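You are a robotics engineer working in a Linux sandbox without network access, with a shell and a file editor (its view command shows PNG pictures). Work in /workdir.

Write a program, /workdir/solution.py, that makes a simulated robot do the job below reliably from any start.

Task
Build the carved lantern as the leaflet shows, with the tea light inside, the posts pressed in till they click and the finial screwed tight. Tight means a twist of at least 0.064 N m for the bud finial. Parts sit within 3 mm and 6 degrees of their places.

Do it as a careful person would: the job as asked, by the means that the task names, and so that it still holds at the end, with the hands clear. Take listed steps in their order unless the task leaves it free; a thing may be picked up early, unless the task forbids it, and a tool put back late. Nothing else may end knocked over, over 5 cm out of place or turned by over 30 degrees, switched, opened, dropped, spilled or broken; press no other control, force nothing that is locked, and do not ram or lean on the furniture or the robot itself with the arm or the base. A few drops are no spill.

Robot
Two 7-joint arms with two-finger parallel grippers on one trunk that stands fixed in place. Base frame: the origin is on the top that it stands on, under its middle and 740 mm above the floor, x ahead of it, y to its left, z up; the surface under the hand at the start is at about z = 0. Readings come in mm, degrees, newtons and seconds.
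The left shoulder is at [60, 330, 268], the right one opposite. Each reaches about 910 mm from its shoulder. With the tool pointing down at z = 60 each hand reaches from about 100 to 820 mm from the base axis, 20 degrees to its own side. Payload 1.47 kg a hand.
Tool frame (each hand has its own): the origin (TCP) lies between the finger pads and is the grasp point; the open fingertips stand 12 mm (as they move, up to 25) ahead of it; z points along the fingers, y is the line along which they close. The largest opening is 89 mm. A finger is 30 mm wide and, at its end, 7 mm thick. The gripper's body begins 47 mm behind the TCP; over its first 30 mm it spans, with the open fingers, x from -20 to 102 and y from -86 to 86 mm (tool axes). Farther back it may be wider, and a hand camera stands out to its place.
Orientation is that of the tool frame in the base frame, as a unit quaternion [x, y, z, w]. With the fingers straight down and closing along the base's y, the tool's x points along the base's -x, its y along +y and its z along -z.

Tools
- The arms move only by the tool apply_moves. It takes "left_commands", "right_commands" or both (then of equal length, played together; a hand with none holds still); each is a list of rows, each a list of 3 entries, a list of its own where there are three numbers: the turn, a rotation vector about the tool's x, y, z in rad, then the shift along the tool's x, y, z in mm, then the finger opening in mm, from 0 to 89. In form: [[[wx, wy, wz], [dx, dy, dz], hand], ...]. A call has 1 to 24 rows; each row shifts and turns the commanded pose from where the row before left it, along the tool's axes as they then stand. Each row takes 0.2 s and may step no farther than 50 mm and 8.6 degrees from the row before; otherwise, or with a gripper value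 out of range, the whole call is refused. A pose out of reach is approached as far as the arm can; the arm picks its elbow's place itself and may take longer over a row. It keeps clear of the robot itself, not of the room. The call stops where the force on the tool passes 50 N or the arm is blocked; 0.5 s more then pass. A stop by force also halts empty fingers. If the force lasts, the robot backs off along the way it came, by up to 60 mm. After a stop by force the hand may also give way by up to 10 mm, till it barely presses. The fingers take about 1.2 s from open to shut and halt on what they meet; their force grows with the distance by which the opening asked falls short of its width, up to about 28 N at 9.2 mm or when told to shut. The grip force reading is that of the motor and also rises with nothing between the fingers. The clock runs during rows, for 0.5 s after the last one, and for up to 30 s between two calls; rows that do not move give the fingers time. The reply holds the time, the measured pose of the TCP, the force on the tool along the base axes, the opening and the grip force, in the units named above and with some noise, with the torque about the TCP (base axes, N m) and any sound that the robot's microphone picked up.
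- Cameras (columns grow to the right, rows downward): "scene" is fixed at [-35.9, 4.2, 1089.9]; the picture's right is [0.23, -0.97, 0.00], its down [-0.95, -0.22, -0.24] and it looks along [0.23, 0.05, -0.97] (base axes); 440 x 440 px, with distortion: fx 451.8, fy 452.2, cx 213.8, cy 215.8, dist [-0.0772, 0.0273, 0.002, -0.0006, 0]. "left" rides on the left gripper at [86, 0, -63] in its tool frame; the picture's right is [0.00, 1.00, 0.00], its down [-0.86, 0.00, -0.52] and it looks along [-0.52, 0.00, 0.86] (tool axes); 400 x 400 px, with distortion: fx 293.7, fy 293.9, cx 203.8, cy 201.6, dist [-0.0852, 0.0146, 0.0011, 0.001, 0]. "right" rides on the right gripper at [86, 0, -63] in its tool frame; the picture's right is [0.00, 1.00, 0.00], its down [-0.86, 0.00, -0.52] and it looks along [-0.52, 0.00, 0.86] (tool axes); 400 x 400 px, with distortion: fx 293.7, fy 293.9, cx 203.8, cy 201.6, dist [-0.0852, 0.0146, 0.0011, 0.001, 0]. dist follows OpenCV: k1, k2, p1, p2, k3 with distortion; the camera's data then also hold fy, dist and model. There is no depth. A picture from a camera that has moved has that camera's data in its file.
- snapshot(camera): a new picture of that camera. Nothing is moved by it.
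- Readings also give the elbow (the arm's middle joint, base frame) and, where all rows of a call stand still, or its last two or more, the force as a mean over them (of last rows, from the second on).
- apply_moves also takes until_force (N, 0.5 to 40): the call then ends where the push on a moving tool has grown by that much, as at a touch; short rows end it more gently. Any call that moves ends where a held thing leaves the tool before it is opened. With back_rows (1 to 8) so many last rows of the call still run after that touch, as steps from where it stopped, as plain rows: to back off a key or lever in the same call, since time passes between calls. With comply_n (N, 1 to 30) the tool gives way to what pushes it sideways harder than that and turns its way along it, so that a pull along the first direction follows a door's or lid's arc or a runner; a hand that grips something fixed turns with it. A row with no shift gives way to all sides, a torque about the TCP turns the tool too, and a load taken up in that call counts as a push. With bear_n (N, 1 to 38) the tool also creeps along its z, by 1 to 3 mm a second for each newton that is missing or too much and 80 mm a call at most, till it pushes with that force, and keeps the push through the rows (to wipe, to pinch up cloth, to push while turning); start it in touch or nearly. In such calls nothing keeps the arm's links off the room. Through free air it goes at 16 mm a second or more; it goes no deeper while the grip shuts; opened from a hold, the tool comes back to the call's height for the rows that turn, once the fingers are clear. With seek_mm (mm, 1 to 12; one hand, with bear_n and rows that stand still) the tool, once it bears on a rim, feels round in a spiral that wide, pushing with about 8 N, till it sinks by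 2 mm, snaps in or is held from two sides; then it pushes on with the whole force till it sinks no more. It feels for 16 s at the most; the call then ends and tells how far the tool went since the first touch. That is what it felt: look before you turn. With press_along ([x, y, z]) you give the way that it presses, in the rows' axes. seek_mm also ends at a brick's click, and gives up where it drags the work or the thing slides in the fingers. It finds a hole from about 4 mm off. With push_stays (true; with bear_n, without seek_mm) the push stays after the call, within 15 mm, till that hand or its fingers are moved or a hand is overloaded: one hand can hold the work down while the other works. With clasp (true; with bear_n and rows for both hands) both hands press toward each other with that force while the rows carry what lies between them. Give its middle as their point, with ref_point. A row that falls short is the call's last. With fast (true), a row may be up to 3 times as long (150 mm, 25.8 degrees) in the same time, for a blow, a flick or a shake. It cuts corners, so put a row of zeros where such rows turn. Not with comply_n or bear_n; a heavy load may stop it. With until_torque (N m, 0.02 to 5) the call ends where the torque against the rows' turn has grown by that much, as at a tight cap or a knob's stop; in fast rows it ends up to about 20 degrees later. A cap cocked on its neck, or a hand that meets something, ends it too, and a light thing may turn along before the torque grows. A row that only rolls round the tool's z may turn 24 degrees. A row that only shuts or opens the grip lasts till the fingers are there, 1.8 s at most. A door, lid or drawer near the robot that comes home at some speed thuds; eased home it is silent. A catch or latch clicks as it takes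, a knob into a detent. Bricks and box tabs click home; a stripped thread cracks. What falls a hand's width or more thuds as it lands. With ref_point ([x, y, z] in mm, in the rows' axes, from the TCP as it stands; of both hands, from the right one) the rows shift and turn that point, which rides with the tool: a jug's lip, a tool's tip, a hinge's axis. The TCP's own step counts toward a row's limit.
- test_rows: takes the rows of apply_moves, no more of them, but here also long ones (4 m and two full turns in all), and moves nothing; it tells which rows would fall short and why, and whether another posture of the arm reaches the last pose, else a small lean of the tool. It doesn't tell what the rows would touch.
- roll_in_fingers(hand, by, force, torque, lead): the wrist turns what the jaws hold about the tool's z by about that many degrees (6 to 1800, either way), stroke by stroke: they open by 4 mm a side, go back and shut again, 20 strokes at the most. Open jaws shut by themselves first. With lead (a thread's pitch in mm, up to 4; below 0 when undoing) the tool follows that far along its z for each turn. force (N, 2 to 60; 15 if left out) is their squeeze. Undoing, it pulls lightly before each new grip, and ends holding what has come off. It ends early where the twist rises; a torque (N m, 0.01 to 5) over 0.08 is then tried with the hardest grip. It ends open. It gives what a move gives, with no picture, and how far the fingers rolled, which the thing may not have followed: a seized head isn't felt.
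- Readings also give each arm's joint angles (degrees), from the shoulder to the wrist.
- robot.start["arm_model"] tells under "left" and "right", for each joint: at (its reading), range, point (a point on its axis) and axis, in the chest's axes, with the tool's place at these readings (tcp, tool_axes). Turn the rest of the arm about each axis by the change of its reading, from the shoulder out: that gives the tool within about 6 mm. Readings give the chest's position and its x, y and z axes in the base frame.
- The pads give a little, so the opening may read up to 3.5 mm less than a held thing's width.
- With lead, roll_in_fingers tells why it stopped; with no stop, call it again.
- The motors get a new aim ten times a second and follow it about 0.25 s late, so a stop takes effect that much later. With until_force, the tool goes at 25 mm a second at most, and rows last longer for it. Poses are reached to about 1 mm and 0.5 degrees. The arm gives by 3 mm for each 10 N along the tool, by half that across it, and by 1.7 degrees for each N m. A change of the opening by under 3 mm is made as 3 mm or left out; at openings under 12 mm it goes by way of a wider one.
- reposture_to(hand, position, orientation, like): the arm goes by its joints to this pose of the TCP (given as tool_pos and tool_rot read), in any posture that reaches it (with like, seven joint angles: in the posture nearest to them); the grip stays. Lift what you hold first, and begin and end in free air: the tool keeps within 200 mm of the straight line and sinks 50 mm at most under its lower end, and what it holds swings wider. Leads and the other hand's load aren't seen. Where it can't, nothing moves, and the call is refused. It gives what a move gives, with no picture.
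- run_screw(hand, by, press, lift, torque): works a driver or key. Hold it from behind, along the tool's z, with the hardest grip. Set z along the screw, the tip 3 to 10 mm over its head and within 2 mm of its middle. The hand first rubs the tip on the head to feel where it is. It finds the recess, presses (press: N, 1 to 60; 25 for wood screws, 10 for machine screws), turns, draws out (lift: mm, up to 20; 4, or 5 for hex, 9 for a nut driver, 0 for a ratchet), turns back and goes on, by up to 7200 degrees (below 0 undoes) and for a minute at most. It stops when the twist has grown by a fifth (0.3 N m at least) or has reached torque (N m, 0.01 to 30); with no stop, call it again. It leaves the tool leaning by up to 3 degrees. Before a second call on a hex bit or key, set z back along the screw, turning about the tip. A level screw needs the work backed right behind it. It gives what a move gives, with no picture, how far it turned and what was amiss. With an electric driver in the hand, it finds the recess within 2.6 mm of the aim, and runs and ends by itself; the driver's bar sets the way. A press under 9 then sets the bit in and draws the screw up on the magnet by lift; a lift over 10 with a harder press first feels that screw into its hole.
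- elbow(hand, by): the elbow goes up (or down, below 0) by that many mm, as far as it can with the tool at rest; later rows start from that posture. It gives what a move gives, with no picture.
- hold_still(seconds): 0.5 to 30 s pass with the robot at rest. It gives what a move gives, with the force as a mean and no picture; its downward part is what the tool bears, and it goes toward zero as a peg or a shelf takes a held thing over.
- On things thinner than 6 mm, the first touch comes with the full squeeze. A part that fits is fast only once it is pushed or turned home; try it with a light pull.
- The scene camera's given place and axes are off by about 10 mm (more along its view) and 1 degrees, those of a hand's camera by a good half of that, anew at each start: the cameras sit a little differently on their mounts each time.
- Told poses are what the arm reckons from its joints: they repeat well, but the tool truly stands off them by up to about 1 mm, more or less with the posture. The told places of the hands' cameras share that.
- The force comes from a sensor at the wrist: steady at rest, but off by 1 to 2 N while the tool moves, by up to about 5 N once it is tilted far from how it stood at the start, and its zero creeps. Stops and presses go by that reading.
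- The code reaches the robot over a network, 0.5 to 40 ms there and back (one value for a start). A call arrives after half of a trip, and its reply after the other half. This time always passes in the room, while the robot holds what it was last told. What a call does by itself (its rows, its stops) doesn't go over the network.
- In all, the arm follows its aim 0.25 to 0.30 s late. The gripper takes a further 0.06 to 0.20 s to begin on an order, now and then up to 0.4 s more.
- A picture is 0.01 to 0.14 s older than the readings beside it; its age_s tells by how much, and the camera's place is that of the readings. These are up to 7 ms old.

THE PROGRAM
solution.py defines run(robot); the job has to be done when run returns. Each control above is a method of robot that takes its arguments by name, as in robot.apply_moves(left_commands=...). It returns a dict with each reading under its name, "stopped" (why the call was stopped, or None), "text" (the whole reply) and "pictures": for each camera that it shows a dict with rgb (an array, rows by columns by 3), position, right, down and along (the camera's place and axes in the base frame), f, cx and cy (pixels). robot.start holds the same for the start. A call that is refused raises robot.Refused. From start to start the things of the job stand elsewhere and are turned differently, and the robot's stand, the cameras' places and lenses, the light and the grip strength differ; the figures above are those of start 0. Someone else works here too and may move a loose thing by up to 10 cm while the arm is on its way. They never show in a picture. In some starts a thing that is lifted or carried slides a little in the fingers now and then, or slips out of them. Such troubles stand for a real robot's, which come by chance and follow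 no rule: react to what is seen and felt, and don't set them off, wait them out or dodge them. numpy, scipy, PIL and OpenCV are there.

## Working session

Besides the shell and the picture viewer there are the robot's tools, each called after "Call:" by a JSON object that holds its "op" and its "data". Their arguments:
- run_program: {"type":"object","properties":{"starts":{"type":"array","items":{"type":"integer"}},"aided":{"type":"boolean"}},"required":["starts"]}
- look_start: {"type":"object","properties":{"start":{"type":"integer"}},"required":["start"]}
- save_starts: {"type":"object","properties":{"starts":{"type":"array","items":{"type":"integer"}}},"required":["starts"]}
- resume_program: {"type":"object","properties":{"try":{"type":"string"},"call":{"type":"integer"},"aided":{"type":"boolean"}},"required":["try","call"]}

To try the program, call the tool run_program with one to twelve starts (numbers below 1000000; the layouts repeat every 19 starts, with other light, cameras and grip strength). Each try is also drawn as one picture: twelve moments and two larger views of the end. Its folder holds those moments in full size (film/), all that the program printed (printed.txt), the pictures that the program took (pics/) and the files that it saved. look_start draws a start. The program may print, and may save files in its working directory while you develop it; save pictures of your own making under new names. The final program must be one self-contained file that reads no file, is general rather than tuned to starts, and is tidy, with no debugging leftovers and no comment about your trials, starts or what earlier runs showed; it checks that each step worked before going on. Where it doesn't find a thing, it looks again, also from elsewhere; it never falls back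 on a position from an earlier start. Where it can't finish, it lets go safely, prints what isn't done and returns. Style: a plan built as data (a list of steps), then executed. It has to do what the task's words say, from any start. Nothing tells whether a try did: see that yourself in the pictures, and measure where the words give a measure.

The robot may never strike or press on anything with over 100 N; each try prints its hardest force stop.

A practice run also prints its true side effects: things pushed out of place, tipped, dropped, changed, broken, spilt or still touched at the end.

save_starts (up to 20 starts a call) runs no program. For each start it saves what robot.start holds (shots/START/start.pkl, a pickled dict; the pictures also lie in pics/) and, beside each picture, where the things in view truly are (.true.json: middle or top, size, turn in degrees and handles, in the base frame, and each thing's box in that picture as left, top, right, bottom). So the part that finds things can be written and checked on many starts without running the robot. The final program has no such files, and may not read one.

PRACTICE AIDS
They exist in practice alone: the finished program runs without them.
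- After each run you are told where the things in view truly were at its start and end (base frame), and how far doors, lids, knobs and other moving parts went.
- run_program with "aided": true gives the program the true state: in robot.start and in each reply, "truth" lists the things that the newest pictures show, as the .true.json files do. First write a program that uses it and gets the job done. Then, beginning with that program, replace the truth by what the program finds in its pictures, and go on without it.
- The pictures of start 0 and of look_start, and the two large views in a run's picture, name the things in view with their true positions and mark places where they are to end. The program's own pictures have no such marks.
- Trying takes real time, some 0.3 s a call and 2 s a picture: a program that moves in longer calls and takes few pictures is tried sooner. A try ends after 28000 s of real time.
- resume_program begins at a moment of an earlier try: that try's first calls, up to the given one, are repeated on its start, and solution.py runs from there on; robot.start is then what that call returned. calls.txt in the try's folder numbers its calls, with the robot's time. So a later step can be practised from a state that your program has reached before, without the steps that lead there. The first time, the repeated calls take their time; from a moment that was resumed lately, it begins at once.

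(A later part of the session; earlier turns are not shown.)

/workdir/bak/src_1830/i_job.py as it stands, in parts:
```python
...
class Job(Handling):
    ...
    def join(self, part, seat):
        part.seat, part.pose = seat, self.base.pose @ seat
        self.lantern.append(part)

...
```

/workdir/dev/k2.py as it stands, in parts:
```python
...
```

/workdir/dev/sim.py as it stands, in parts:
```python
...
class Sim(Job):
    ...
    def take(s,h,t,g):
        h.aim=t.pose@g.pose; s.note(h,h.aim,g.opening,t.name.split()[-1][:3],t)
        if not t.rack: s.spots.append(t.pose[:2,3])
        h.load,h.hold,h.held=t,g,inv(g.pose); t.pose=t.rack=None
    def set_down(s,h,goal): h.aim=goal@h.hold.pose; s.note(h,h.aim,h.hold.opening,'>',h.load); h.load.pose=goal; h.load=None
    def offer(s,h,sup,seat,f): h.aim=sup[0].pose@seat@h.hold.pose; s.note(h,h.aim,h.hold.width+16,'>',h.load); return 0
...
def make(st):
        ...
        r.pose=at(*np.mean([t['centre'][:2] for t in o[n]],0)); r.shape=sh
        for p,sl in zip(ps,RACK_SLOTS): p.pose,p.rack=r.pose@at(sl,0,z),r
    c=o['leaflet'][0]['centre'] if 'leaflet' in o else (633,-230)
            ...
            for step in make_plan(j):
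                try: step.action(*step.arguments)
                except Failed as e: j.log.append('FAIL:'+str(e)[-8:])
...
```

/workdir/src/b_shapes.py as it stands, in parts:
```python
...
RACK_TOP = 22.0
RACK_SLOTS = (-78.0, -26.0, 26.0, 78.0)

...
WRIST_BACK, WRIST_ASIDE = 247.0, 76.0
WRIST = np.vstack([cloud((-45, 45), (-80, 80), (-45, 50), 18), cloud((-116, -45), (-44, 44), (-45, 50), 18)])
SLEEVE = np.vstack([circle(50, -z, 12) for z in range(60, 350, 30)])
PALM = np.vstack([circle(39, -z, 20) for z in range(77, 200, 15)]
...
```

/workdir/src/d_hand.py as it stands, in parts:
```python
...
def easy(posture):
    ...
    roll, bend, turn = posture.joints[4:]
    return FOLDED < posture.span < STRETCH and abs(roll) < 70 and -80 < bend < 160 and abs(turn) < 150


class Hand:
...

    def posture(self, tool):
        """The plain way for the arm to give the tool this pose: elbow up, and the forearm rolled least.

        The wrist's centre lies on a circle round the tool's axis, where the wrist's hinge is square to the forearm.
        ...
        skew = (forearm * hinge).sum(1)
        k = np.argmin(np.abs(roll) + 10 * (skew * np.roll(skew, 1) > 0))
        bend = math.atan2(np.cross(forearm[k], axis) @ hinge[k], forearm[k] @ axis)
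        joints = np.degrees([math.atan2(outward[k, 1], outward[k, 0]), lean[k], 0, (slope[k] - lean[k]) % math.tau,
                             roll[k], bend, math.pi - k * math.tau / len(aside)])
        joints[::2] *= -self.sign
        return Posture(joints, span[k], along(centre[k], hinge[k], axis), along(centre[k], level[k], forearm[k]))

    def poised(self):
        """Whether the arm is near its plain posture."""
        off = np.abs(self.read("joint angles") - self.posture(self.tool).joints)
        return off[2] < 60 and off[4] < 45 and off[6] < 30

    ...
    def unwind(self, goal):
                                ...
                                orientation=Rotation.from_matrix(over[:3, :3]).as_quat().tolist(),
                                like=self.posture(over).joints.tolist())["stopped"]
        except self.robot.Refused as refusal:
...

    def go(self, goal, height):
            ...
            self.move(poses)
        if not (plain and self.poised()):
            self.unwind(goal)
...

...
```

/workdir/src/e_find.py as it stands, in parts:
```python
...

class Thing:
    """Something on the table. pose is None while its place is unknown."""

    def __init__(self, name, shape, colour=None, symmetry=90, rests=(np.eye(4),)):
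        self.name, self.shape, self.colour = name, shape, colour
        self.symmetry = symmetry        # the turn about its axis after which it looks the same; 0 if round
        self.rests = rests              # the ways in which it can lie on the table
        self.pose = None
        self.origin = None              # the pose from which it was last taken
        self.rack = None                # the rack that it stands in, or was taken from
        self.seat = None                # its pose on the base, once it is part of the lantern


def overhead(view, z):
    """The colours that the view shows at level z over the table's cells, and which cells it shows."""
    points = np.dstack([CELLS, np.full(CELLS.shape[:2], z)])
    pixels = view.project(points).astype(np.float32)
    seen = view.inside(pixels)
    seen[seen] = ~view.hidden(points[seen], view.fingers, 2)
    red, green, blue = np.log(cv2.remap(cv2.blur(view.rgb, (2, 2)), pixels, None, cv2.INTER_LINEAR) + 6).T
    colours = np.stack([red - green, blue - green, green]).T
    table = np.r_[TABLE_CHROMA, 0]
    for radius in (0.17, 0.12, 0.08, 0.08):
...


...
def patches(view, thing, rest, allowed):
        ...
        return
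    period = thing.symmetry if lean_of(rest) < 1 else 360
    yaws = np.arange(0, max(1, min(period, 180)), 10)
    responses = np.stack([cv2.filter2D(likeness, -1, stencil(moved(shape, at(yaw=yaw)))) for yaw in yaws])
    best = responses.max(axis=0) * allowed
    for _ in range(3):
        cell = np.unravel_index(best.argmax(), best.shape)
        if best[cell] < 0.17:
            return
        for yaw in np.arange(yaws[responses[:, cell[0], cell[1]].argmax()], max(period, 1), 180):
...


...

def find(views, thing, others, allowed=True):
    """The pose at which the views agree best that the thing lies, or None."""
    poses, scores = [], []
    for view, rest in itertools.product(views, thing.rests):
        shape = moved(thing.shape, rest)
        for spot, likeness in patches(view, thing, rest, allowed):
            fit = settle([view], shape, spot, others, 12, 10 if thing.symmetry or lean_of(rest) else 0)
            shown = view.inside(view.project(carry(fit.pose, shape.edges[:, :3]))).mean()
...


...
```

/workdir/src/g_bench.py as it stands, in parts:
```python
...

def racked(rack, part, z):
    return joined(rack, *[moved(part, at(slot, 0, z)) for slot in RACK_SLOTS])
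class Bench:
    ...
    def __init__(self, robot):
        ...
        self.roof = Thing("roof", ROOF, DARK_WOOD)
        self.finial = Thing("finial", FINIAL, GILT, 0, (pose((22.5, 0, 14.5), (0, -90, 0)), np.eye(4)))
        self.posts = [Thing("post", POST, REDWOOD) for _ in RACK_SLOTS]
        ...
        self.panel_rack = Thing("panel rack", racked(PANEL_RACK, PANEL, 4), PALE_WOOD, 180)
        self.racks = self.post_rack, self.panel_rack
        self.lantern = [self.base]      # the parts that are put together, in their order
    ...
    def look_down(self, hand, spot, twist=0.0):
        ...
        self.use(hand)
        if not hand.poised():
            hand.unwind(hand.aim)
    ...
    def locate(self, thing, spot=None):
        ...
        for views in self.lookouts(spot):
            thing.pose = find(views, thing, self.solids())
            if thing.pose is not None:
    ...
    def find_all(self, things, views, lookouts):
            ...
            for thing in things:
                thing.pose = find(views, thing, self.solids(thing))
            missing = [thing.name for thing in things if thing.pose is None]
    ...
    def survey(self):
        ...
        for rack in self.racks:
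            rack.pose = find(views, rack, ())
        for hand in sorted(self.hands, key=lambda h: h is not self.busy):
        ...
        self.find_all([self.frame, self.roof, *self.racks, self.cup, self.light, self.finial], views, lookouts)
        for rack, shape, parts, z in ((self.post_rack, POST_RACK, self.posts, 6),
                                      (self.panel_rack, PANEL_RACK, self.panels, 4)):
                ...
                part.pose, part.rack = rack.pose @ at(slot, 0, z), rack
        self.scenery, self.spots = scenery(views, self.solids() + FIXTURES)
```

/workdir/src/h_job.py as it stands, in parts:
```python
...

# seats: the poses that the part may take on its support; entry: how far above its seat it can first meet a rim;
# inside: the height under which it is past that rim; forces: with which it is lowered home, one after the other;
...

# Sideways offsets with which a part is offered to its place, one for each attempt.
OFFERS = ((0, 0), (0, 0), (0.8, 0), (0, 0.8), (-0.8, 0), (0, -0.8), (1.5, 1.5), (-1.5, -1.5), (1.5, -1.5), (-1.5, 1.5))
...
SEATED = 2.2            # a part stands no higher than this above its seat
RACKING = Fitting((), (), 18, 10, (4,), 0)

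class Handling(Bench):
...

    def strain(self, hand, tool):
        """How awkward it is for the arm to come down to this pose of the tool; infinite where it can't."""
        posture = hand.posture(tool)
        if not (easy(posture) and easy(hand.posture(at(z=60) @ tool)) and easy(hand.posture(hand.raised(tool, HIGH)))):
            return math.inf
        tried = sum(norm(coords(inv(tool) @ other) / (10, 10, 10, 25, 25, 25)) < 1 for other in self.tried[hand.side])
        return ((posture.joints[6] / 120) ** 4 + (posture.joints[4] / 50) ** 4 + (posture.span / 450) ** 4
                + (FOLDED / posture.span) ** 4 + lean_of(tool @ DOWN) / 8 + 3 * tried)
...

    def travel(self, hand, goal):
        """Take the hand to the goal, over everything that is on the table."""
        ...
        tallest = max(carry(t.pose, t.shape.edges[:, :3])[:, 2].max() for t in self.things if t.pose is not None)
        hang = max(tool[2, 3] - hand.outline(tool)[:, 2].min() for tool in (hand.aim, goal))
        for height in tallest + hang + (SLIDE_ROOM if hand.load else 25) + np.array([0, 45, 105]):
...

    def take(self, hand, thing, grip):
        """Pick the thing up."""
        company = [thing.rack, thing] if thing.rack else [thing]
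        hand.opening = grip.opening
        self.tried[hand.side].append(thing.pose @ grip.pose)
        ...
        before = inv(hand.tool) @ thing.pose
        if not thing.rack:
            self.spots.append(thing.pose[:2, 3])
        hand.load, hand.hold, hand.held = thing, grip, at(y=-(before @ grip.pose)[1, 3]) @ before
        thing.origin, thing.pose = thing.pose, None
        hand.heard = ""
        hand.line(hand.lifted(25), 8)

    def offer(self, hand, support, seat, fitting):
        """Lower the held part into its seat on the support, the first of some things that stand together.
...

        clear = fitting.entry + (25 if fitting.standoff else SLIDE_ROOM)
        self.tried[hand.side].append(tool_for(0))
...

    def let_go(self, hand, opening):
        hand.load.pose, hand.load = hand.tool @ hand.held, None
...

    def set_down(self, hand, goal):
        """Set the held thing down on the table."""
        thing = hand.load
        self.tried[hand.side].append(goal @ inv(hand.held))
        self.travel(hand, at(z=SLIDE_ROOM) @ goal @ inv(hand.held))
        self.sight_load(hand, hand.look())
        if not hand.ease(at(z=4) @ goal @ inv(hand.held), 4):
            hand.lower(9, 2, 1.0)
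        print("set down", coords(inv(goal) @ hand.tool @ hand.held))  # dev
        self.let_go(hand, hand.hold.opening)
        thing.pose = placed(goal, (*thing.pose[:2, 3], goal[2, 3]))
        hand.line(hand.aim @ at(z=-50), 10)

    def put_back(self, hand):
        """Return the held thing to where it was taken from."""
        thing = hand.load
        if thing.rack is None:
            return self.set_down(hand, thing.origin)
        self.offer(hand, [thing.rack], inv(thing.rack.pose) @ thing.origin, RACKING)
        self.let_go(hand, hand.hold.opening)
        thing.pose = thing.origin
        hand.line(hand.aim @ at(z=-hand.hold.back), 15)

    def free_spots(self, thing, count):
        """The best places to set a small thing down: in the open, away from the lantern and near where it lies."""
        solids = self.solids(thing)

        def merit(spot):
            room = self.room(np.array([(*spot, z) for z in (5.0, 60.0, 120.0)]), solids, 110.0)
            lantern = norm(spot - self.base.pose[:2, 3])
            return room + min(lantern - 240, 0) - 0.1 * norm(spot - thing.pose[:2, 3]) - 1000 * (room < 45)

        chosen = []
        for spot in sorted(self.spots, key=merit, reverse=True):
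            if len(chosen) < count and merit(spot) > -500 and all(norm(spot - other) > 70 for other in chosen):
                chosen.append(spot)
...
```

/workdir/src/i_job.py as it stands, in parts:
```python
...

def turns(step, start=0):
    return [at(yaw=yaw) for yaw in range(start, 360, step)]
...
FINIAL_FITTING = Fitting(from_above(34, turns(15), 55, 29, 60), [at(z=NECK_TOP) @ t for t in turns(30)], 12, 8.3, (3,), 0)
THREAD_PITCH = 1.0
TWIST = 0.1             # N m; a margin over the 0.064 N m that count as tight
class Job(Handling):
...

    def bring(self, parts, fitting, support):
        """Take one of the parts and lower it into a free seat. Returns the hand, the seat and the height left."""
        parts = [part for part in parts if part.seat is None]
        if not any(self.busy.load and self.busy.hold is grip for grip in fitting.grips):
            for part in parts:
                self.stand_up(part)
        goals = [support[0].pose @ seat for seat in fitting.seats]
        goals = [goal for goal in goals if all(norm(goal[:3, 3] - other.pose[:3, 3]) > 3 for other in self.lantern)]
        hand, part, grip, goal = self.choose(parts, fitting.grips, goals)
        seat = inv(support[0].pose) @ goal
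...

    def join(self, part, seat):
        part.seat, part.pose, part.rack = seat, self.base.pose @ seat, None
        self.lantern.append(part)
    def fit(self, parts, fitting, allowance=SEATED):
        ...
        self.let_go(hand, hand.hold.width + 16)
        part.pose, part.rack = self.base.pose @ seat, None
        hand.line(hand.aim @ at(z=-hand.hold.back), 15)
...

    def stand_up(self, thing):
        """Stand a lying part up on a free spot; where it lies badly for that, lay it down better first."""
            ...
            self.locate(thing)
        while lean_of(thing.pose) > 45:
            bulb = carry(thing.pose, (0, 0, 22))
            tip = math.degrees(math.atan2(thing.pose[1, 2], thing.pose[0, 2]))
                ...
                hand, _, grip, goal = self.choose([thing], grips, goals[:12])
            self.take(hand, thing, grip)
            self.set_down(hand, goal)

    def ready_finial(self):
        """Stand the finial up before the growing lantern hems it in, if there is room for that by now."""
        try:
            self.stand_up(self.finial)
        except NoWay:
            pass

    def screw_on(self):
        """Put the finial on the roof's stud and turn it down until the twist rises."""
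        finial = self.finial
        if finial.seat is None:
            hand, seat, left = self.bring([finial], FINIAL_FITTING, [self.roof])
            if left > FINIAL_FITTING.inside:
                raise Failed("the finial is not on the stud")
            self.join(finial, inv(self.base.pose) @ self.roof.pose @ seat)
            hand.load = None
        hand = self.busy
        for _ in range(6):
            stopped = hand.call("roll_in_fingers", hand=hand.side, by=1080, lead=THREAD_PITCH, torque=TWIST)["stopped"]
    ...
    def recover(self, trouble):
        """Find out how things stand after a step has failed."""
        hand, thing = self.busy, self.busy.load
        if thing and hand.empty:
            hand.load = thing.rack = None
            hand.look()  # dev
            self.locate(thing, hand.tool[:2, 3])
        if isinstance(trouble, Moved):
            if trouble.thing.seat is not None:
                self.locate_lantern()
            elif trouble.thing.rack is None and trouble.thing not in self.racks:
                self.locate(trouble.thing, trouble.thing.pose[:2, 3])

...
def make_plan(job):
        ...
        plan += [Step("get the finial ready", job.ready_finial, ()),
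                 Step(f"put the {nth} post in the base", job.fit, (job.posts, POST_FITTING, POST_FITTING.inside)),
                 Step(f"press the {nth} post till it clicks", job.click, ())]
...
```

```bash
cd /workdir; python3 - <<'E'
p='src/d_hand.py'; s=open(p).read()
s=s.replace("abs(roll) < 70 and -80 < bend","abs(roll) < 140 and -82 < bend")
s=s.replace('''    def posture(self, tool):
        """The plain way for the arm to give the tool this pose: elbow up, and the forearm rolled least.
''','''    def posture(self, tool, like=np.zeros(7)):
        """The elbow-up posture that gives the tool this pose, with the wrist's joints nearest to those given.
''')
s=s.replace('''        k = np.argmin(np.abs(roll) + 10 * (skew * np.roll(skew, 1) > 0))
        bend = math.atan2(np.cross(forearm[k], axis) @ hinge[k], forearm[k] @ axis)
        joints = np.degrees([math.atan2(outward[k, 1], outward[k, 0]), lean[k], 0, (slope[k] - lean[k]) % math.tau,
                             roll[k], bend, math.pi - k * math.tau / len(aside)])
        joints[::2] *= -self.sign
        return Posture(joints, span[k], along(centre[k], hinge[k], axis), along(centre[k], level[k], forearm[k]))

    def poised(self):
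        """Whether the arm is near its plain posture."""
        off = np.abs(self.read("joint angles") - self.posture(self.tool).joints)
''','''        bend = np.arctan2((np.cross(forearm, axis) * hinge).sum(1), forearm @ axis)
        joints = np.degrees([np.arctan2(outward[:, 1], outward[:, 0]), lean, 0 * lean, (slope - lean) % math.tau,
                             roll, bend, np.linspace(math.pi, -math.pi, len(aside), endpoint=False)]).T
        joints[:, ::2] *= -self.sign
        k = np.argmin(np.abs(joints - like) @ (0, 0, 0, 0, 1, 0, 0.8) + 1000 * (skew * np.roll(skew, 1) > 0))
        return Posture(joints[k], span[k], along(centre[k], hinge[k], axis), along(centre[k], level[k], forearm[k]))

    def above(self, goal, heights):
        """The postures at these heights over the goal, from which the arm comes down to its plain posture there."""
        postures = [self.posture(goal)]
        for height in heights:
            postures.append(self.posture(self.raised(goal, height), postures[-1].joints))
        return postures

    def poised(self, goal):
        """Whether the arm, standing over the goal, can come down to it in about its plain posture."""
        off = np.abs(self.read("joint angles") - self.above(goal, [self.aim[2, 3]])[-1].joints)
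''')
s=s.replace("like=self.posture(over).joints.tolist())","like=self.above(goal, (height / 2, height))[-1].joints.tolist())")
s=s.replace("if not (plain and self.poised()):","if not (plain and self.poised(goal)):")
open(p,'w').write(s)
p='src/g_bench.py'; s=open(p).read()
s=s.replace("if not hand.poised():","if not hand.poised(hand.aim):")
open(p,'w').write(s)
p='src/b_shapes.py'; s=open(p).read()
old=s[s.index('WRIST = np'):s.index('SLEEVE =')]
s=s.replace(old,'''WRIST = np.vstack([circle(50, y, 16)[:, (0, 2, 1)] for y in steps(80, 16)] + [cloud((-116, -40), (-44, 44), (-45, 50), 18)])
''')
open(p,'w').write(s)
p='src/h_job.py'; s=open(p).read()
s=s.replace('''        posture = hand.posture(tool)
        if not (easy(posture) and easy(hand.posture(at(z=60) @ tool)) and easy(hand.posture(hand.raised(tool, HIGH)))):
            return math.inf
''','''        posture = hand.posture(tool)
        if not (easy(posture) and all(map(easy, hand.above(tool, (tool[2, 3] + 70, HIGH))))):
            return math.inf
''')
s=s.replace("(posture.joints[4] / 50) ** 4","(posture.joints[4] / 60) ** 2")
s=s.replace("hang = max(tool[2, 3] - hand.outline(tool)[:, 2].min() for tool in (hand.aim, goal))","hang = max(tool[2, 3] - points(tool)[:, 2].min() for tool in (hand.aim, goal) for points in (hand.outline, hand.arm))")
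open(p,'w').write(s)
p='src/i_job.py'; s=open(p).read()
s=s.replace('''        while lean_of(thing.pose) > 45:
''','''        for _ in range(3):
            if lean_of(thing.pose) < 45:
                return
''')
s=s.replace('''            self.take(hand, thing, grip)
            self.set_down(hand, goal)

''','''            self.take(hand, thing, grip)
            self.set_down(hand, goal)
        if lean_of(thing.pose) > 45:
            raise NoWay(f"there is no way to stand the {thing.name} up")

''')
open(p,'w').write(s)
E
cd dev; python3 k2.py;  (timeout 400 python3 sim.py 0 1 2 3 4 5 6 7 8 9 > /tmp/s1 & timeout 400 python3 sim.py 10 11 12 13 14 15 16 17 18 > /tmp/s2; wait); cat /tmp/s1 /tmp/s2 | sed 's/pos.*posL[0-9()*]*>[LR0-9()*]*/&/'
```

```text
200 0 [180.  -5.   3.] 188 [-180.  -15.    3.] 131 [-177. -148.    3.] 131 35 False
200 30 [109. -30.  51.] 174 [120. -41.  30.] 147 [-54. 131. 111.] 213 21 False
200 60 [124. -48.  18.] 276 [128. -55.   9.] 251 [-47. 116. 126.] 267 22 True
200 90 [141. -59.   3.] 367 [142. -65.  -3.] 346 [-37. 118. 141.] 336 35 False
200 120 [155. -69.  -3.] 433 [-26.  84. 168.] 319 [-26. 123. 153.] 397 35 False
200 150 [-14.  80. 177.] 365 [-13.  89. 174.] 361 [-14. 128. 165.] 437 92 False
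300 0 [  -1. -116.    3.] 187 [  -2. -106.    3.] 130 [-3. 30.  3.] 129 35 False
300 30 [ 63. -73.  42.] 192 [ 70. -66.  30.] 159 [-61.  61.  84.] 198 18 True
300 60 [106. -57.  12.] 319 [111. -60.  -0.] 304 [-57.  91. 117.] 292 26 True
300 90 [132. -67.  -6.] 437 [134. -71. -12.] 421 [-45. 107. 132.] 384 31 True
300 120 [150. -80. -12.] 518 [-30.  88. 162.] 404 [-32. 119. 147.] 465 26 False
300 150 [-16.  90. 174.] 461 [-15.  97. 171.] 458 [-17. 130. 162.] 519 90 False
400 0 [ -1. -90.   3.] 233 [ -2. -80.   3.] 191 [-4. -2.  3.] 191 35 False
400 30 [ 52. -71.  21.] 265 [ 59. -64.   9.] 242 [-73.  39.  93.] 263 20 True
400 60 [100. -61.  -3.] 397 [104. -62. -12.] 385 [-63.  77. 114.] 349 35 True
400 90 [129. -74. -21.] 525 [129. -77. -24.] 511 [-50. 101. 129.] 451 20 True
400 120 [-34.  88. 159.] 498 [-34.  94. 156.] 493 [-37. 120. 138.] 539 83 False
400 150 [-17. 102. 168.] 557 [-17. 107. 165.] 554 [-21. 138. 156.] 604 87 False
500 0 [ -2. -72.   3.] 307 [ -2. -64.   3.] 276 [  0. -12.  -0.] 275 35 True
500 30 [ 52. -62.   3.] 355 [ 56. -57.  -3.] 334 [100. -48. -66.] 411 35 True
500 60 [100. -62. -21.] 493 [103. -63. -27.] 481 [-66.  71. 111.] 421 20 True
500 90 [127. -85. -42.] 624 [127. -86. -42.] 611 [-53.  99. 123.] 526 18 False
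500 120 [-36.  99. 150.] 587 [-36. 103. 147.] 583 [-43. 127. 129.] 620 79 True
500 150 [-22. 129. 156.] 652 [-22. 134. 156.] 650 [-26. 144. 150.] 634 81 False
600 0 [ -2. -57.   3.] 392 [ -3. -51.   3.] 368 [ -3. -13.   3.] 368 35 True
600 30 [ 56. -52. -12.] 451 [ 61. -49. -18.] 437 [-81.  31.  99.] 431 26 True
600 60 [106. -64. -45.] 598 [109. -65. -51.] 590 [-67.  68. 108.] 502 19 True
600 90 [-56.  82. 138.] 583 [-56.  85. 135.] 577 [-55. 101. 114.] 605 77 True
600 120 [-41. 116. 135.] 677 [-42. 120. 132.] 673 [-45. 129. 126.] 634 77 False
600 150 [-22. 129. 156.] 751 [-24. 133. 153.] 748 [-26. 144. 150.] 634 81 False
0 3s cupL28>L5(162) ligL23>L6(166) posL22>L40 finL6*>L15* finL23*>L36(616)* posL22>L20 posR18>R23 posR60>R20 panR8>R16 panR8>R16 panR8>R16 panL49>L16 fraR84>R20 rooL57*>L39* finR99>R11
1 3s cupL22>L5 ligR27>R6 finL9*>L35(593)* finR50*>R58* posL18>L40 posL18>L40 posL30>L18 posL39>L20 panR8>R16 panL39>L16 panR8>R16 panR49>R16 fraL28>L20 rooL80>L40 finR99>R11
2 10s cupL23>L5 ligL19*>L7* finL26>L35 finL35>L35 finL35>L35 posL18>L40 finL35>L35 finL35>L35 finL35>L35 posL30>L18 finL35>L35 finL35>L35 finL35>L35 posL18>L20 finL35>L35 finL35>L35 finL35>L35 posL59>L20 panL8>L16 panL8>L16 panR8>R16 panR49>R16 fraR52>R20 rooR61>R40 finR33(624)>R99 finR99*>R95* finR99>R11
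3 3s cupL21>L5 ligL16>L6 finL10>L61 finL29(606)*>L36(573)* posL18>L40 posL18>L20 posL18>L40 posL59>L20 panL8>L16 panL8>L16 panL8>L16 panL49>L16 fraR64>R20 rooL79>L40 FAIL:e finial
4 9s cupL24>L5 ligR15>R6 finL6*>L61* finL56>L49 finL49>L49 posL18>L40 finL49>L49 finL49>L49 finL49>L49 posL18>L20 finL49>L49 finL49>L49 finL49>L49 posL32>L40 finL49>L49 finL49>L49 finL49>L49 posL25>L20 panL8>L16 panR8>R16 panR46>R16 panR39>R16 fraR36>R20 rooR50(567)>R40 finL50*>L29* finL45>L11
5 3s cupL20>L5 ligL28>L6 finR21>R65 finR68*>R71* posL18>L40 posL18>L20 posL18>L40 posL51>L20 panR8>R16 panR46>R16 panR8>R16 panR49>R16 fraL28(598)>L20 rooL72>L40 finR99>R11
6 3s cupR25>R5 ligR15>R6 finL17(167)>L52(579) finR19*>R83* posL18>L40 posL18>L40 posL34>L18 posL65>L20 panL8>L16 panR8>R16 panR46>R16 panL39>L16 fraR76>R20 rooR66(630)>R40 finR77>R11
7 3s cupL23>L5 ligL15>L6 finR25(618)>R57 finR64*>R59* posL18>L40 posL18>L40 posL30>L20 posL61>L20 panL8>L16 panR8>R16 panR46>R16 panR49>R16 fraR82>R20 rooR88(608)>R40 finR99>R11
8 2s cupL17>L5 ligR50>R6 finR7*>R76* posR18>R40 posR18>R40 posR18>R20 posR66>R18 panR8>R16 panR46>R16 panR8>R16 panL43(587)>L16 fraR82*>R18* rooR91>R40 finR97>R11
9 2s cupR22>R5 ligL13>L6 finR12*>R31* posL18>L40 posL18>L20 posL31>L20 posL59>L20 panL8>L16 panL8>L16 panR8>R16 panR45>R16 fraR37>R20 rooL74>L40 finR99>R11
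10 2s cupL17>L5 ligR52>R6 finR17*>R75* posL18>L40 posL18>L20 posL18>L40 posL65>L20 panR8>R16 panR46>R16 panR8>R16 panR49>R16 fraL56(585)*>L18* rooR47(581)>R40 finR99>R11
11 9s cupL43>L5 ligL5*>L7* finL21>L42 finL42>L42 finL42>L42 posL18>L40 finL42>L42 finL42>L42 finL42>L42 posL18>L40 finL42>L42 finL42>L42 finL42>L42 posL18>L20 finL42>L42 finL42>L42 finL42>L42 posL66>L20 panR8>R16 panR22>R16 panR8>R16 panR49>R16 fraR99>R20 rooR90(589)>R40 finL44*>L51(623)* finR89>R11
12 3s cupL15>L5 ligL20>L6 finL19*>L39(592)* finR44*>R94* posL18>L40 posL18>L40 posL30>L18 posL60>L20 panR8>R16 panL46>L16 panR8>R16 panR49>R16 fraR33>R20 rooL64(168)*>L39* finR99>R11
13 3s cupL15>L5 ligL21>L6 finR13>R59 finR46*>R47* posL18>L40 posL18>L40 posL18>L40 posL58>L20 panL8>L16 panL8>L16 panL8>L16 panR49>R16 fraR72>R20 rooL65*>L39* finR99>R11
14 3s cupL5>L5 ligL27>L6 finR27(579)>R45 finR36*>R17* posL18>L40 posL18>L20 posL18>L40 posL61>L20 panR8>R16 panR46>R16 panR8>R16 panR49>R16 fraR22>R20 rooR72>R40 finR37>R11
15 2s cupL20>L5 ligR24>R6 finL31*>L28* posL18>L40 posL18>L40 posL43>L20 posL61>L20 panL8>L16 panL8>L16 panL8>L16 panL49>L16 fraR71>R20 rooL59*>L39* finL34>L11
16 3s cupL37(590)>L5 ligR35>R6(160) finR17>R42 finR22*>R65* posR18>R40 posR18>R37 posR18>R20 posL66>L20 panR8>R16 panR46>R16 panR8>R16(158) FAIL:he panel fraR74*>R18* rooR80>R40 finR31>R11
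17 3s cupR17>R5 ligL8>L6 finL65>L36 finR21(571)*>R26* posL18>L40 posL30>L20 posL18>L40 posL65>L20 panR8>R16 panL39>L16 panR8>R16 panR49>R16 fraR83>R20 rooR57(622)>R40 finR99>R11
18 2s cupR24>R5 ligR20>R6 finR25*>R54* posR18>R40 posR18>R18 posR18>R20 posR66>R18 panR8>R16 panR23>R16 panR8>R16 panR49>R16 fraR77>R20 rooL66>L40 finR99>R11
```

```bash
cd /workdir; python3 - <<'E'
p='src/e_find.py'; s=open(p).read()
old=s[s.index('class Thing:'):s.index('def overhead(')]
s=s.replace(old,'''class Thing:
    """Something on the table. pose is None while its place is unknown."""

    def __init__(self, name, shape, colour=None, symmetry=90, rests=(np.eye(4),), rack=None):
        self.name, self.shape, self.colour = name, shape, colour
        self.symmetry = symmetry        # the turn about its axis after which it looks the same; 0 if round
        self.rests = rests              # the ways in which it can lie on the table, the usual one first
        self.rack = rack                # the rack that is made for it
        self.racked = False             # whether it stands in that rack
        self.pose = None
        self.seat = None                # its pose on the base, once it is part of the lantern

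    def alike(self, frame):
        """The poses in which it looks the same as in this one."""
        return [frame @ at(yaw=yaw) for yaw in range(0, 360, self.symmetry or 15)]

    def period(self, rest):
        """The turn on the table after which it looks the same in that rest."""
        return self.symmetry if abs(rest[2, 2]) > 0.999 else 360


''')
s=s.replace("    period = thing.symmetry if lean_of(rest) < 1 else 360\n","    period = thing.period(rest)\n")
s=s.replace('''def find(views, thing, others, allowed=True):
    """The pose at which the views agree best that the thing lies, or None."""
    poses, scores = [], []
    for view, rest in itertools.product(views, thing.rests):''','''def find(views, thing, rests, others, allowed=True):
    """The pose at which the views agree best that the thing lies in one of these rests, or None."""
    poses, scores = [], []
    for view, rest in itertools.product(views, rests):''')
s=s.replace("10 if thing.symmetry or lean_of(rest) else 0","10 if thing.period(rest) else 0")
open(p,'w').write(s)

p='src/g_bench.py'; s=open(p).read()
old=s[s.index('        self.finial = Thing('):s.index('        self.racks = ')]
s=s.replace(old,'''        self.finial = Thing("finial", FINIAL, GILT, 0, (lying(22.5, 14.5), np.eye(4)))
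        self.post_rack = Thing("post rack", racked(POST_RACK, POST, POST_FOOT), PALE_WOOD, 180)
        self.panel_rack = Thing("panel rack", racked(PANEL_RACK, PANEL, PANEL_FOOT), PALE_WOOD, 180)
        self.posts = [Thing("post", POST, REDWOOD, 90, (lying(POST_LENGTH / 2, 11),), self.post_rack) for _ in RACK_SLOTS]
        self.panels = [Thing("panel", PANEL, PALE_WOOD, 180, (lying(PANEL_HEIGHT / 2, 3),), self.panel_rack)
                       for _ in RACK_SLOTS]
        self.slots = {}                 # for each rack, the poses of the parts in it
''')
s=s.replace('''def racked(rack, part, z):''','''def lying(middle, height):
    """The pose of a part on its side, with the middle of its axis at that height over the origin."""
    return pose((middle, 0, height), (0, -90, 0))


def racked(rack, part, z):''')
s=s.replace("thing.pose = find(views, thing, self.solids())","thing.pose = find(views, thing, thing.rests, self.solids())")
s=s.replace("thing.pose = find(views, thing, self.solids(thing))","thing.pose = find(views, thing, thing.rests[:1], self.solids(thing))")
s=s.replace("rack.pose = find(views, rack, ())","rack.pose = find(views, rack, rack.rests, ())")
old=s[s.index('        for rack, shape, parts, z in'):s.index('        self.scenery, self.spots = scenery')]
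s=s.replace(old,'''        for rack, shape, parts, z in ((self.post_rack, POST_RACK, self.posts, POST_FOOT),
                                      (self.panel_rack, PANEL_RACK, self.panels, PANEL_FOOT)):
            rack.pose = settle(views, rack.shape, rack.pose, self.solids(rack), 3, 2).pose
            rack.shape, self.slots[rack] = shape, [at(slot, 0, z) for slot in RACK_SLOTS]
            for part, slot in zip(parts, self.slots[rack]):
                part.pose, part.racked = rack.pose @ slot, True
''')
open(p,'w').write(s)
p='src/b_shapes.py'; s=open(p).read()
s=s.replace("RACK_SLOTS = (","POST_FOOT, PANEL_FOOT = 6.0, 4.0        # in their racks\nRACK_SLOTS = (")
open(p,'w').write(s)

p='src/h_job.py'; s=open(p).read()
old=s[s.index('# seats: the poses'):s.index('# Sideways offsets')]
s=s.replace(old,'''# How a part goes into a seat. entry: how far above its seat it can first meet a rim; inside: the height under
# which it is past that rim; forces: with which it is lowered home, one after the other; standoff: how far the hand
# stands back to look past the part.
Entry = namedtuple("Entry", "entry inside forces standoff")

# grips: by which a part is put into one of the seats on its support; spare: further grips, for turning it over.
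Fitting = namedtuple("Fitting", "grips spare seats entry")

# A hand takes the thing from the pose start by the grip, and puts it at the pose goal.
Carry = namedtuple("Carry", "hand thing grip start goal final")

''')
s=s.replace("RACKING = Fitting((), (), 18, 10, (4,), 0)","RACKING = Entry(18, 10, (4,), 0)\nDETOUR = 6.0            # the cost of setting a part down on its way")
old=s[s.index('    def strain(self'):s.index('    def travel(self')]
s=s.replace(old,'''    def strain(self, hand, tool, opening):
        """How awkward it is for the arm to come down to this pose of the tool; infinite where it can't."""
        if tool[2, 2] > -0.45 or (hand_points(round(opening)) @ tool[2, :3]).min() + tool[2, 3] < 0.8:
            return math.inf
        posture = hand.posture(tool)
        if not (easy(posture) and all(map(easy, hand.above(tool, (tool[2, 3] + 70, HIGH))))):
            return math.inf
        tried = sum(norm(coords(inv(tool) @ other) / (10, 10, 10, 25, 25, 25)) < 1 for other in self.tried[hand.side])
        return ((posture.joints[6] / 120) ** 4 + (posture.joints[4] / 60) ** 2 + (posture.span / 450) ** 4
                + (FOLDED / posture.span) ** 4 + lean_of(tool @ DOWN) / 8 + 3 * tried)

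    def squeeze(self, hand, tool, opening, solids):
        """How tight it is for the hand to come down to this pose; infinite where it would touch something."""
        points, arm = carry(tool, hand_points(round(opening))), hand.arm(tool)
        if arm[:, 2].min() < 15 or self.room(arm, solids, 20.0) < 20:
            return math.inf
        shifts = (0, 0, 0), (0, 0, 30), (0, 0, 90), -55 * tool[:3, 2]
        room = self.room(np.vstack([points + shift for shift in shifts]), solids, 20.0)
        return ((20 - room) / 8) ** 2 if room > 4 else math.inf

    def approach(self, hand, thing, place, grip, opening, solids):
        """The least cost of holding the thing at that place by that grip, and the thing's pose for it."""
        least, best = math.inf, None
        options = [(self.strain(hand, frame @ grip.pose, opening), frame) for frame in thing.alike(place)]
        for cost, frame in sorted(options, key=lambda option: option[0]):
            if cost < least:
                cost += self.squeeze(hand, frame @ grip.pose, opening, solids)
            if cost < least:
                least, best = cost, frame
        return least, best

    # ------------------------------------------------------------ planning a carry

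    def stops(self, thing, rests):
        """Poses at which the thing can be set down: in its rack, or in these rests on open spots of the table."""
        solids, chosen = self.solids(thing), []

        def merit(spot):
            room = self.room(np.array([(*spot, z) for z in (5.0, 60.0, 120.0)]), solids, 110.0)
            return room + min(norm(spot - self.base.pose[:2, 3]) - 240, 0) - 0.1 * norm(spot - (350, 0))

        for spot in sorted(self.spots, key=merit, reverse=True):
            if len(chosen) < 10 and all(norm(spot - other) > 100 for other in chosen):
                chosen.append(spot)
        places = [at(*spot, 0, yaw) @ rest for spot in chosen for rest in rests
                  for yaw in range(0, max(thing.period(rest), 1), 30)]
        places = [place for place in places if self.room(carry(place, thing.shape.edges[:, :3]), solids) > 20]
        return places + self.vacant([thing.rack.pose @ slot for slot in self.slots.get(thing.rack, ())])

    def vacant(self, places):
        taken = np.array([thing.pose[:3, 3] for thing in self.things if thing.pose is not None])
        return [place for place in places if norm(taken - place[:3, 3], axis=1).min() > 3]

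    def crowding(self, thing, place):
        """How much the thing, put there, would be in the way of picking up the others."""
        return sum((110 / max(30.0, norm(other.pose[:2, 3] - place[:2, 3]))) ** 4 for other in self.things
                   if other is not thing and other.pose is not None and other not in self.racks and not other.racked)

    def plan(self, things, fitting, goals):
        """The first carry of the easiest way to bring one of the things, all of a kind, to one of the goals.

        Where no single carry does that, the thing is set down on the way, up to three times.
        """
        ways = list(itertools.product(self.hands, fitting.grips + fitting.spare))
        load = self.busy.load

        def table(thing, places, final=False):
            solids = self.solids(thing)
            cells = [self.approach(hand, thing, place, grip, grip.width + 16 if final else grip.opening, solids)
                     if not final or any(grip is other for other in fitting.grips) else (math.inf, None)
                     for place in places for hand, grip in ways]
            return np.reshape([cost for cost, _ in cells], (-1, len(ways))), [frame for _, frame in cells]

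        def stack(*tables):
            return np.vstack([costs for costs, _ in tables]), [frame for _, frames in tables for frame in frames]

        if load:
            things = [load]
            held = [0 if hand is self.busy and grip is hand.hold else math.inf for hand, grip in ways]
            picks, starts = np.array([held]), [None] * len(ways)
        else:
            picks, starts = stack(*[table(thing, [thing.pose]) for thing in things])
        picks = picks + [0.5 * (hand is not self.busy) for hand, _ in ways]
        thing = things[picks.min(axis=1).argmin()]
        ends, frames = table(thing, goals, True)
        upright = [rest for rest in thing.rests if rest[2, 2] > 0.999]
        for rests, rounds in (upright, 1), (thing.rests, 3):
            if (picks.min(axis=0) + ends.min(axis=0)).min() == math.inf and picks.min() < math.inf:
                places = self.stops(thing, rests)
                costs, poses = table(thing, places)
                extra = DETOUR + np.array([self.crowding(thing, place) for place in places])
                for _ in range(rounds):
                    onward = extra + (costs + ends.min(axis=0)).min(axis=1)
                    ends, frames = stack((ends, frames), (costs + onward[:, None], poses))
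        totals = picks.min(axis=0) + ends.min(axis=0)
        if totals.min() == math.inf:
            raise NoWay(f"there is no way to carry the {thing.name}")
        way = totals.argmin()
        pick, end = picks[:, way].argmin(), ends[:, way].argmin()
        hand, grip = ways[way]
        print("plan", thing.name, hand.side, totals.min().round(2), load or hand.posture(starts[pick * len(ways) + way] @ grip.pose).joints.round(), hand.posture(frames[end * len(ways) + way] @ grip.pose).joints.round())  # dev
        return Carry(hand, things[pick], grip, starts[pick * len(ways) + way], frames[end * len(ways) + way],
                     end < len(goals))

''')
s=s.replace('''    def take(self, hand, thing, grip):
        """Pick the thing up."""
        company = [thing.rack, thing] if thing.rack else [thing]
''','''    def take(self, hand, thing, grip):
        """Pick the thing up."""
        company = [thing.rack, thing] if thing.racked else [thing]
''')
s=s.replace('''        if not thing.rack:
            self.spots.append(thing.pose[:2, 3])
''','''        if not thing.racked:
            self.spots.append(carry(thing.pose, thing.shape.edges[:, :3]).mean(axis=0)[:2])
''')
s=s.replace("        thing.origin, thing.pose = thing.pose, None\n","        thing.pose, thing.racked = None, False\n")
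s=s.replace("def offer(self, hand, support, seat, fitting):","def offer(self, hand, support, seat, way):")
a=s.index('    def offer(self'); b=s.index('    def let_go(')
s=s[:a]+s[a:b].replace('fitting.','way.')+s[b:]
old=s[s.index('    def set_down(self'):]
s=s.replace(old,'''    def set_down(self, hand, goal):
        """Set the held thing down, in its rack or on the table."""
        thing, rack = hand.load, hand.load.rack
        thing.racked = bool(rack) and lean_of(goal) < 45
        if thing.racked:
            self.offer(hand, [rack], inv(rack.pose) @ goal, RACKING)
        else:
            self.tried[hand.side].append(goal @ inv(hand.held))
            self.travel(hand, at(z=SLIDE_ROOM) @ goal @ inv(hand.held))
            self.sight_load(hand, hand.look())
            if not hand.ease(at(z=4) @ goal @ inv(hand.held), 4):
                hand.lower(9, 2, 1.0)
        print("set down", coords(inv(goal) @ hand.tool @ hand.held))  # dev
        self.let_go(hand, hand.hold.opening)
        thing.pose = goal if thing.racked else placed(goal, (*thing.pose[:2, 3], goal[2, 3]))
        hand.line(hand.aim @ at(z=-hand.hold.back), 10)

    def fetch(self, parts, fitting, goals, ready_only=False):
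        """Take one of the parts in a grip that fits one of the goals. Returns that last carry, still to be done."""
        for _ in range(5):
            for part in parts:
                if part.pose is None and part is not self.busy.load:
                    self.locate(part)
            move = self.plan(parts, fitting, goals)
            if move.final and ready_only:
                return move
            self.use(move.hand)
            if move.hand.load is None:
                move.thing.pose = move.start
                self.take(move.hand, move.thing, move.grip)
            if move.final:
                return move
            self.set_down(move.hand, move.goal)
        raise NoWay(f"the {parts[0].name} does not come to lie well")
''')
open(p,'w').write(s)

p='src/i_job.py'; s=open(p).read()
old=s[s.index('def turns('):s.index('THREAD_PITCH')]
s=s.replace(old,'''def from_above(point, yaws, opening, width, back, pitches=(0, -15, 15)):
    """Grips of a standing part, with the lowest corner of the fingertips at about the point."""
    return [Grip(pose(point) @ tool_at((0, 0, abs(pitch) / 5), yaw, pitch) @ at(z=-fingertip(width)), opening, width, back)
            for yaw in yaws for pitch in pitches]


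def from_side(z, radius, opening, width, pitches):
    """Grips of a part that lies with its axis at the height radius, as deep as the table allows."""
    grips = []
    for pitch in (*pitches, *(-pitch for pitch in pitches)):
        slant = math.radians(90 - abs(pitch))
        depth = min(11.0, (radius - 1.5 - 15 * abs(math.sin(slant))) / math.cos(slant))
        grips.append(Grip(tool_at((0, 0, z), 0, pitch) @ at(z=depth - fingertip(width)), opening, width, 55))
    return grips


def all_round(seat):
    return [at(yaw=yaw) @ seat for yaw in (0, 90, 180, 270)]


CUP_FITTING = Fitting(from_above((0, 0, 8), [0], 65, 47, 55), [], [at(z=20)], Entry(6, 2.5, (4, 8), 0))
LIGHT_FITTING = Fitting(from_above((0, 0, 11.6), [0], 55, 38, 60), [], [at(z=30)], Entry(8, 2.5, (4, 8), 0))
POST_FITTING = Fitting(from_above((0, 0, 81), [0], 42, 22, 65) + from_side(98, 11, 42, 22, (45, 60)),
                       from_side(70, 11, 42, 22, (90,)),
                       all_round(at(PITCH, PITCH, BASE_TOP - TENON)), Entry(16, 10, (6,), 0))
PANEL_FITTING = Fitting(from_above((0, 0, 67), [90], 26, 6, 58), [],
                        all_round(at(PITCH, 0, BASE_TOP)), Entry(109, 103, (5, 12), 0))
FRAME_FITTING = Fitting(from_above((0, 46.25, 2.5), [0, 180], 58, 29.5, 60), [], [at(z=134)], Entry(11, 4.5, (8, 15), 60))
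ROOF_FITTING = Fitting(from_above((0, 0, 46.7), [45], 55, 23.5, 60), [], [at(z=140.5)], Entry(7.5, 2.5, (8, 15), 70))
FINIAL_FITTING = Fitting(from_above((0, 0, 9), [0], 55, 29, 60, [0]), from_side(22, 14.5, 42, 29, (60, 75, 90, 105)),
                         [at(z=NECK_TOP)], Entry(12, 8.3, (3,), 0))
''')
old=s[s.index('    def bring(self'):s.index('    def join(self')]
s=s.replace(old,'''    def bring(self, parts, fitting, support):
        """Take one of the parts and lower it into a free seat. Returns the hand, the seat and the height left."""
        before = support[0].pose
        move = self.fetch([part for part in parts if part.seat is None], fitting,
                          self.vacant([before @ seat for seat in fitting.seats]))
        seat = inv(before) @ move.goal
        return move.hand, seat, self.offer(move.hand, support, seat, fitting.entry)

''')
s=s.replace("part.seat, part.pose, part.rack = seat, self.base.pose @ seat, None","part.seat, part.pose = seat, self.base.pose @ seat")
s=s.replace("part.pose, part.rack = self.base.pose @ seat, None","part.pose = self.base.pose @ seat")
old=s[s.index('    def stand_up(self'):s.index('    def screw_on(self')]
s=s.replace(old,'''    def ready_finial(self):
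        """Stand the finial up before the growing lantern hems it in, if there is room for that by now."""
        if self.finial.pose is None or lean_of(self.finial.pose) > 45:
            seat = self.base.pose @ ROOF_FITTING.seats[0] @ FINIAL_FITTING.seats[0]
            with contextlib.suppress(NoWay):
                self.fetch([self.finial], FINIAL_FITTING, [seat], ready_only=True)
        if self.busy.load:
            raise Failed("there is no place to set the finial down")

''')
s=s.replace("if left > FINIAL_FITTING.inside:","if left > FINIAL_FITTING.entry.inside:").replace("POST_FITTING.inside)","POST_FITTING.entry.inside)")
s=s.replace("hand.load = thing.rack = None","hand.load = None").replace("elif trouble.thing.rack is None and trouble.thing not in self.racks:","elif not trouble.thing.racked and trouble.thing not in self.racks:")
old=s[s.index('        hand = self.busy\n        with contextlib'):s.index('        hand.load = None\n        for hand in sorted')]
s=s.replace(old,'''        hand, thing = self.busy, self.busy.load
        with contextlib.suppress(Failed, hand.robot.Refused):
            if thing and not hand.empty:
                places = self.stops(thing, thing.rests)
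                self.set_down(hand, self.plan([thing], Fitting([hand.hold], [], [], None), places).goal)
        with contextlib.suppress(Failed, hand.robot.Refused):
            if hand.load and not hand.empty:
                hand.lower(HIGH, 3, 15)
                self.let_go(hand, hand.hold.opening)
''')
open(p,'w').write(s)

p='dev/sim.py'; s=open(p).read()
s=s.replace("if not t.rack: s.spots.append(t.pose[:2,3])","if not t.racked: s.spots.append(t.pose[:2,3])").replace("t.pose=t.rack=None","t.pose=None; t.racked=False")
s=s.replace("p.pose,p.rack=r.pose@at(sl,0,z),r","p.pose,p.racked=r.pose@at(sl,0,z),True\n        j.slots[r]=[at(sl,0,z) for sl in RACK_SLOTS]")
s=s.replace("h.load.pose=goal; h.load=None","h.load.pose=goal; h.load.racked=bool(h.load.rack) and lean_of(goal)<45; h.load=None")
s=s.replace("""                try: step.action(*step.arguments)""","""                if os.environ.get('LATE') and 'ready' in step.text: continue
                try: step.action(*step.arguments)""")
open(p,'w').write(s)
E
cd dev;  (timeout 500 python3 sim.py > /tmp/s1 2>&1 & LATE=1 timeout 500 python3 sim.py > /tmp/s2 2>&1; wait); cat /tmp/s1; sed -E 's/(cup|lig|pos|pan|fra|roo)[^ ]* //g' /tmp/s2
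```

```text
0 11s cupL28>L5(162) ligL23>L6(166) posL22>L41 finL6*>L28(562)* finR55*>R69* posL22>L20 posR18>R23 posR60>R20 panR8>R16 panR8>R16 panR8>R16 panL49>L16 fraR84>R20 rooL57*>L39* finR99>R11
1 5s cupL22>L5 ligR27>R6 posL18>L40 posL39>L20 posL8>L40 posL14>L20 panR8>R16 panR46>R16 panR8>R16 panL39>L16 fraL28>L20 rooL80>L40 FAIL:e finial
2 10s cupL23>L5 ligL19*>L7* finL26>L24 finR21*>R60* posL18>L31 posL59>L20 posL6*>L38* posL14>L20 panL8>L16 panR8>R16 panR34>R16 panR49>R16 fraR52>R20 rooR61>R40 finR99>R11
3 10s cupL21>L5 ligL16>L6 finL10>L27 finR26*>R92* posL18>L34 posL18>L40 posL59>L20 posL42>L18 panL8>L16 panL8>L16 panL8>L16 panL49>L16 fraR64>R20 rooL79>L40 finR97>R11
4 10s cupL25>L5 ligR15>R6 finR6*>R62* finR32*>R22* posL18>L40 posL59>L20 posL22>L22 posL25>L20 panR8>R16 panR46>R16 panR8>R16 panL39>L16 fraR36>R20 rooR50(567)>R40 finR76>R11
5 11s cupL21>L5 ligL27>L6 finR21>R50 finR53*>R61* posL18>L41 posL18>L20 posL18>L41 posL51>L20 panR8>R16 panR46>R16 panR8>R16 panR49>R16 fraL28(598)>L20 rooL72>L40 finR87>R11
6 9s cupR25>R5 ligR15>R6 finL17(167)>L52(579) finR19*>R36* posL18>L40 posL59>L40 posL22>L18 posL15>L20 panL8>L16 panR8>R16 panR46>R16 panL39>L16 fraR63>R20 rooR66(630)>R40 finR99>R11
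7 9s cupL23>L5 ligL15>L6 finR25(618)>R81 finR99*>R39* posL18>L40 posL59>L20 posL22>L40 posL22>L20 panR8>R16 panR46>R16 panR8>R16 panL49>L16 fraR82>R20 rooR88(608)>R40 finR76>R11
8 5s cupL17>L5 ligR50>R6 finR7*>R76* posR18>R33 posR18>R20 posR18>R18 posR66>R18 panR8>R16 panR46>R16 panR8>R16 panL43(587)>L16 fraR82*>R18* rooR91>R40 finR99>R11
9 5s cupR22>R5 ligL13>L6 finR12*>R24* posL18>L21 posL59>L26 posL6>L41 posL15>L20 panL8>L16 panR8>R16 panR44>R16 panR45>R16 fraR37>R20 rooL74>L40 finR99>R11
10 5s cupL17>L5 ligR52>R6 finR17*>R84* posL18>L40 posL18>L40 posL18>L40 posL65>L20 panR8>R16 panR46>R16 panR8>R16 panR49>R16 fraL56(585)*>L18* rooR47(581)>R40 finR99>R11
11 11s cupL42>L5 ligL5*>L7* finL21>L17 finR26(161)*>R22* posL18>L41 posL18>L20 posL18>L41 posL66>L20 panR8>R16 panR22>R16 panR8>R16 panR49>R16 fraR99>R20 rooR90(589)>R40 finR48>R11
12 10s cupL15>L5 ligL20>L6 finL31>L34 finR26*>R32* posL18>L40 posL59>L20 posL11>L40 posL14>L20 panR8>R16 panR46>R16 panR8>R16 panL49>L16 fraR33>R20 rooL64(168)*>L39* finR99>R11
13 10s cupL15>L5 ligL21>L6 finL13>L27 finR26*>R27* posL18>L25 posL18>L41 posL58>L18 posL21>L20 panL8>L16 panL8>L16 panR8>R16 panR49>R16 fraR44>R20 rooL65*>L39* finR99>R11
14 10s cupL5>L5 ligL27>L6 finL27>L65 finL48*>L9* posL18>L38 posL18>L20 posL18>L40 posL61>L20 panR8>R16 panR46>R16 panR8>R16 panR49>R16 fraR99>R20 rooR72>R40 finL13>L11
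15 5s cupL20>L5 ligR24>R6 finL31*>L28* posL18>L19 posL18>L20 posL61>L40 posL22>L20 panL8>L16 panL8>L16 panL8>L16 panL49>L16 fraR71>R20 rooL59*>L39* finL26>L11
16 9s cupL37(590)>L5 ligR30>R6(160) finR17>R72 finR87*>R51* posR18>R32 posR18>R20 posR18>R20 posL66>L20 panR8>R16 panR46>R16 panR8>R16(158) panR48*>R5* fraR74*>R18* rooR80>R40 finR42>R11
17 12s cupR17>R5 ligL8>L6 finL65>L16(587) finR19*>R31* posL18>L40 posL59>L40 posL22>L20 posL35>L18 panR8>R16 panR46>R16 panR8>R16 panL39>L16 fraR98>R20 rooR57(622)>R40 finR99>R11
18 5s cupR24>R5 ligR20>R6 finR25*>R36* posR18>R41 posR18>R20 posR18>R18 posR66>R18 panR8>R16 panR46>R16 panR8>R16 panR23>R16 fraR77>R20 rooL66>L40 finR55>R11
0 10s finL6*>L76* finR88*>R99* finR99>R11
1 5s FAIL:e finial
2 10s finL47>L50 finL59*>L25* finL28>L11
3 10s finL63>L57 finR43*>R87* finR89>R11
4 9s finR6>R89 finR83*>R99* finR99>R11
5 10s finR10>R92 finR84*>R87* finR84>R11
6 9s finL17(167)>L26 finL44*>L50* finL47>L11
7 5s finL30*>L45(616)* finR38>R11
8 5s finR44*>R51* finR99>R11
9 4s FAIL:e finial
10 9s finR18>R99 finR85*>R54* finR95>R11
11 11s finL21>L42 finL44*>L46* finL48>L11
12 6s finL16*>L78(631)* finR99>R11
13 4s FAIL:e finial
14 5s finL6*>L44* finL50>L11
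15 5s finL26*>L46* finR74>R11
16 5s finL53*>L12* finR15>R11
17 10s finL65>L77 finL50*>L30* finL24>L11
18 6s finL31*>L26* finR27>R11
```

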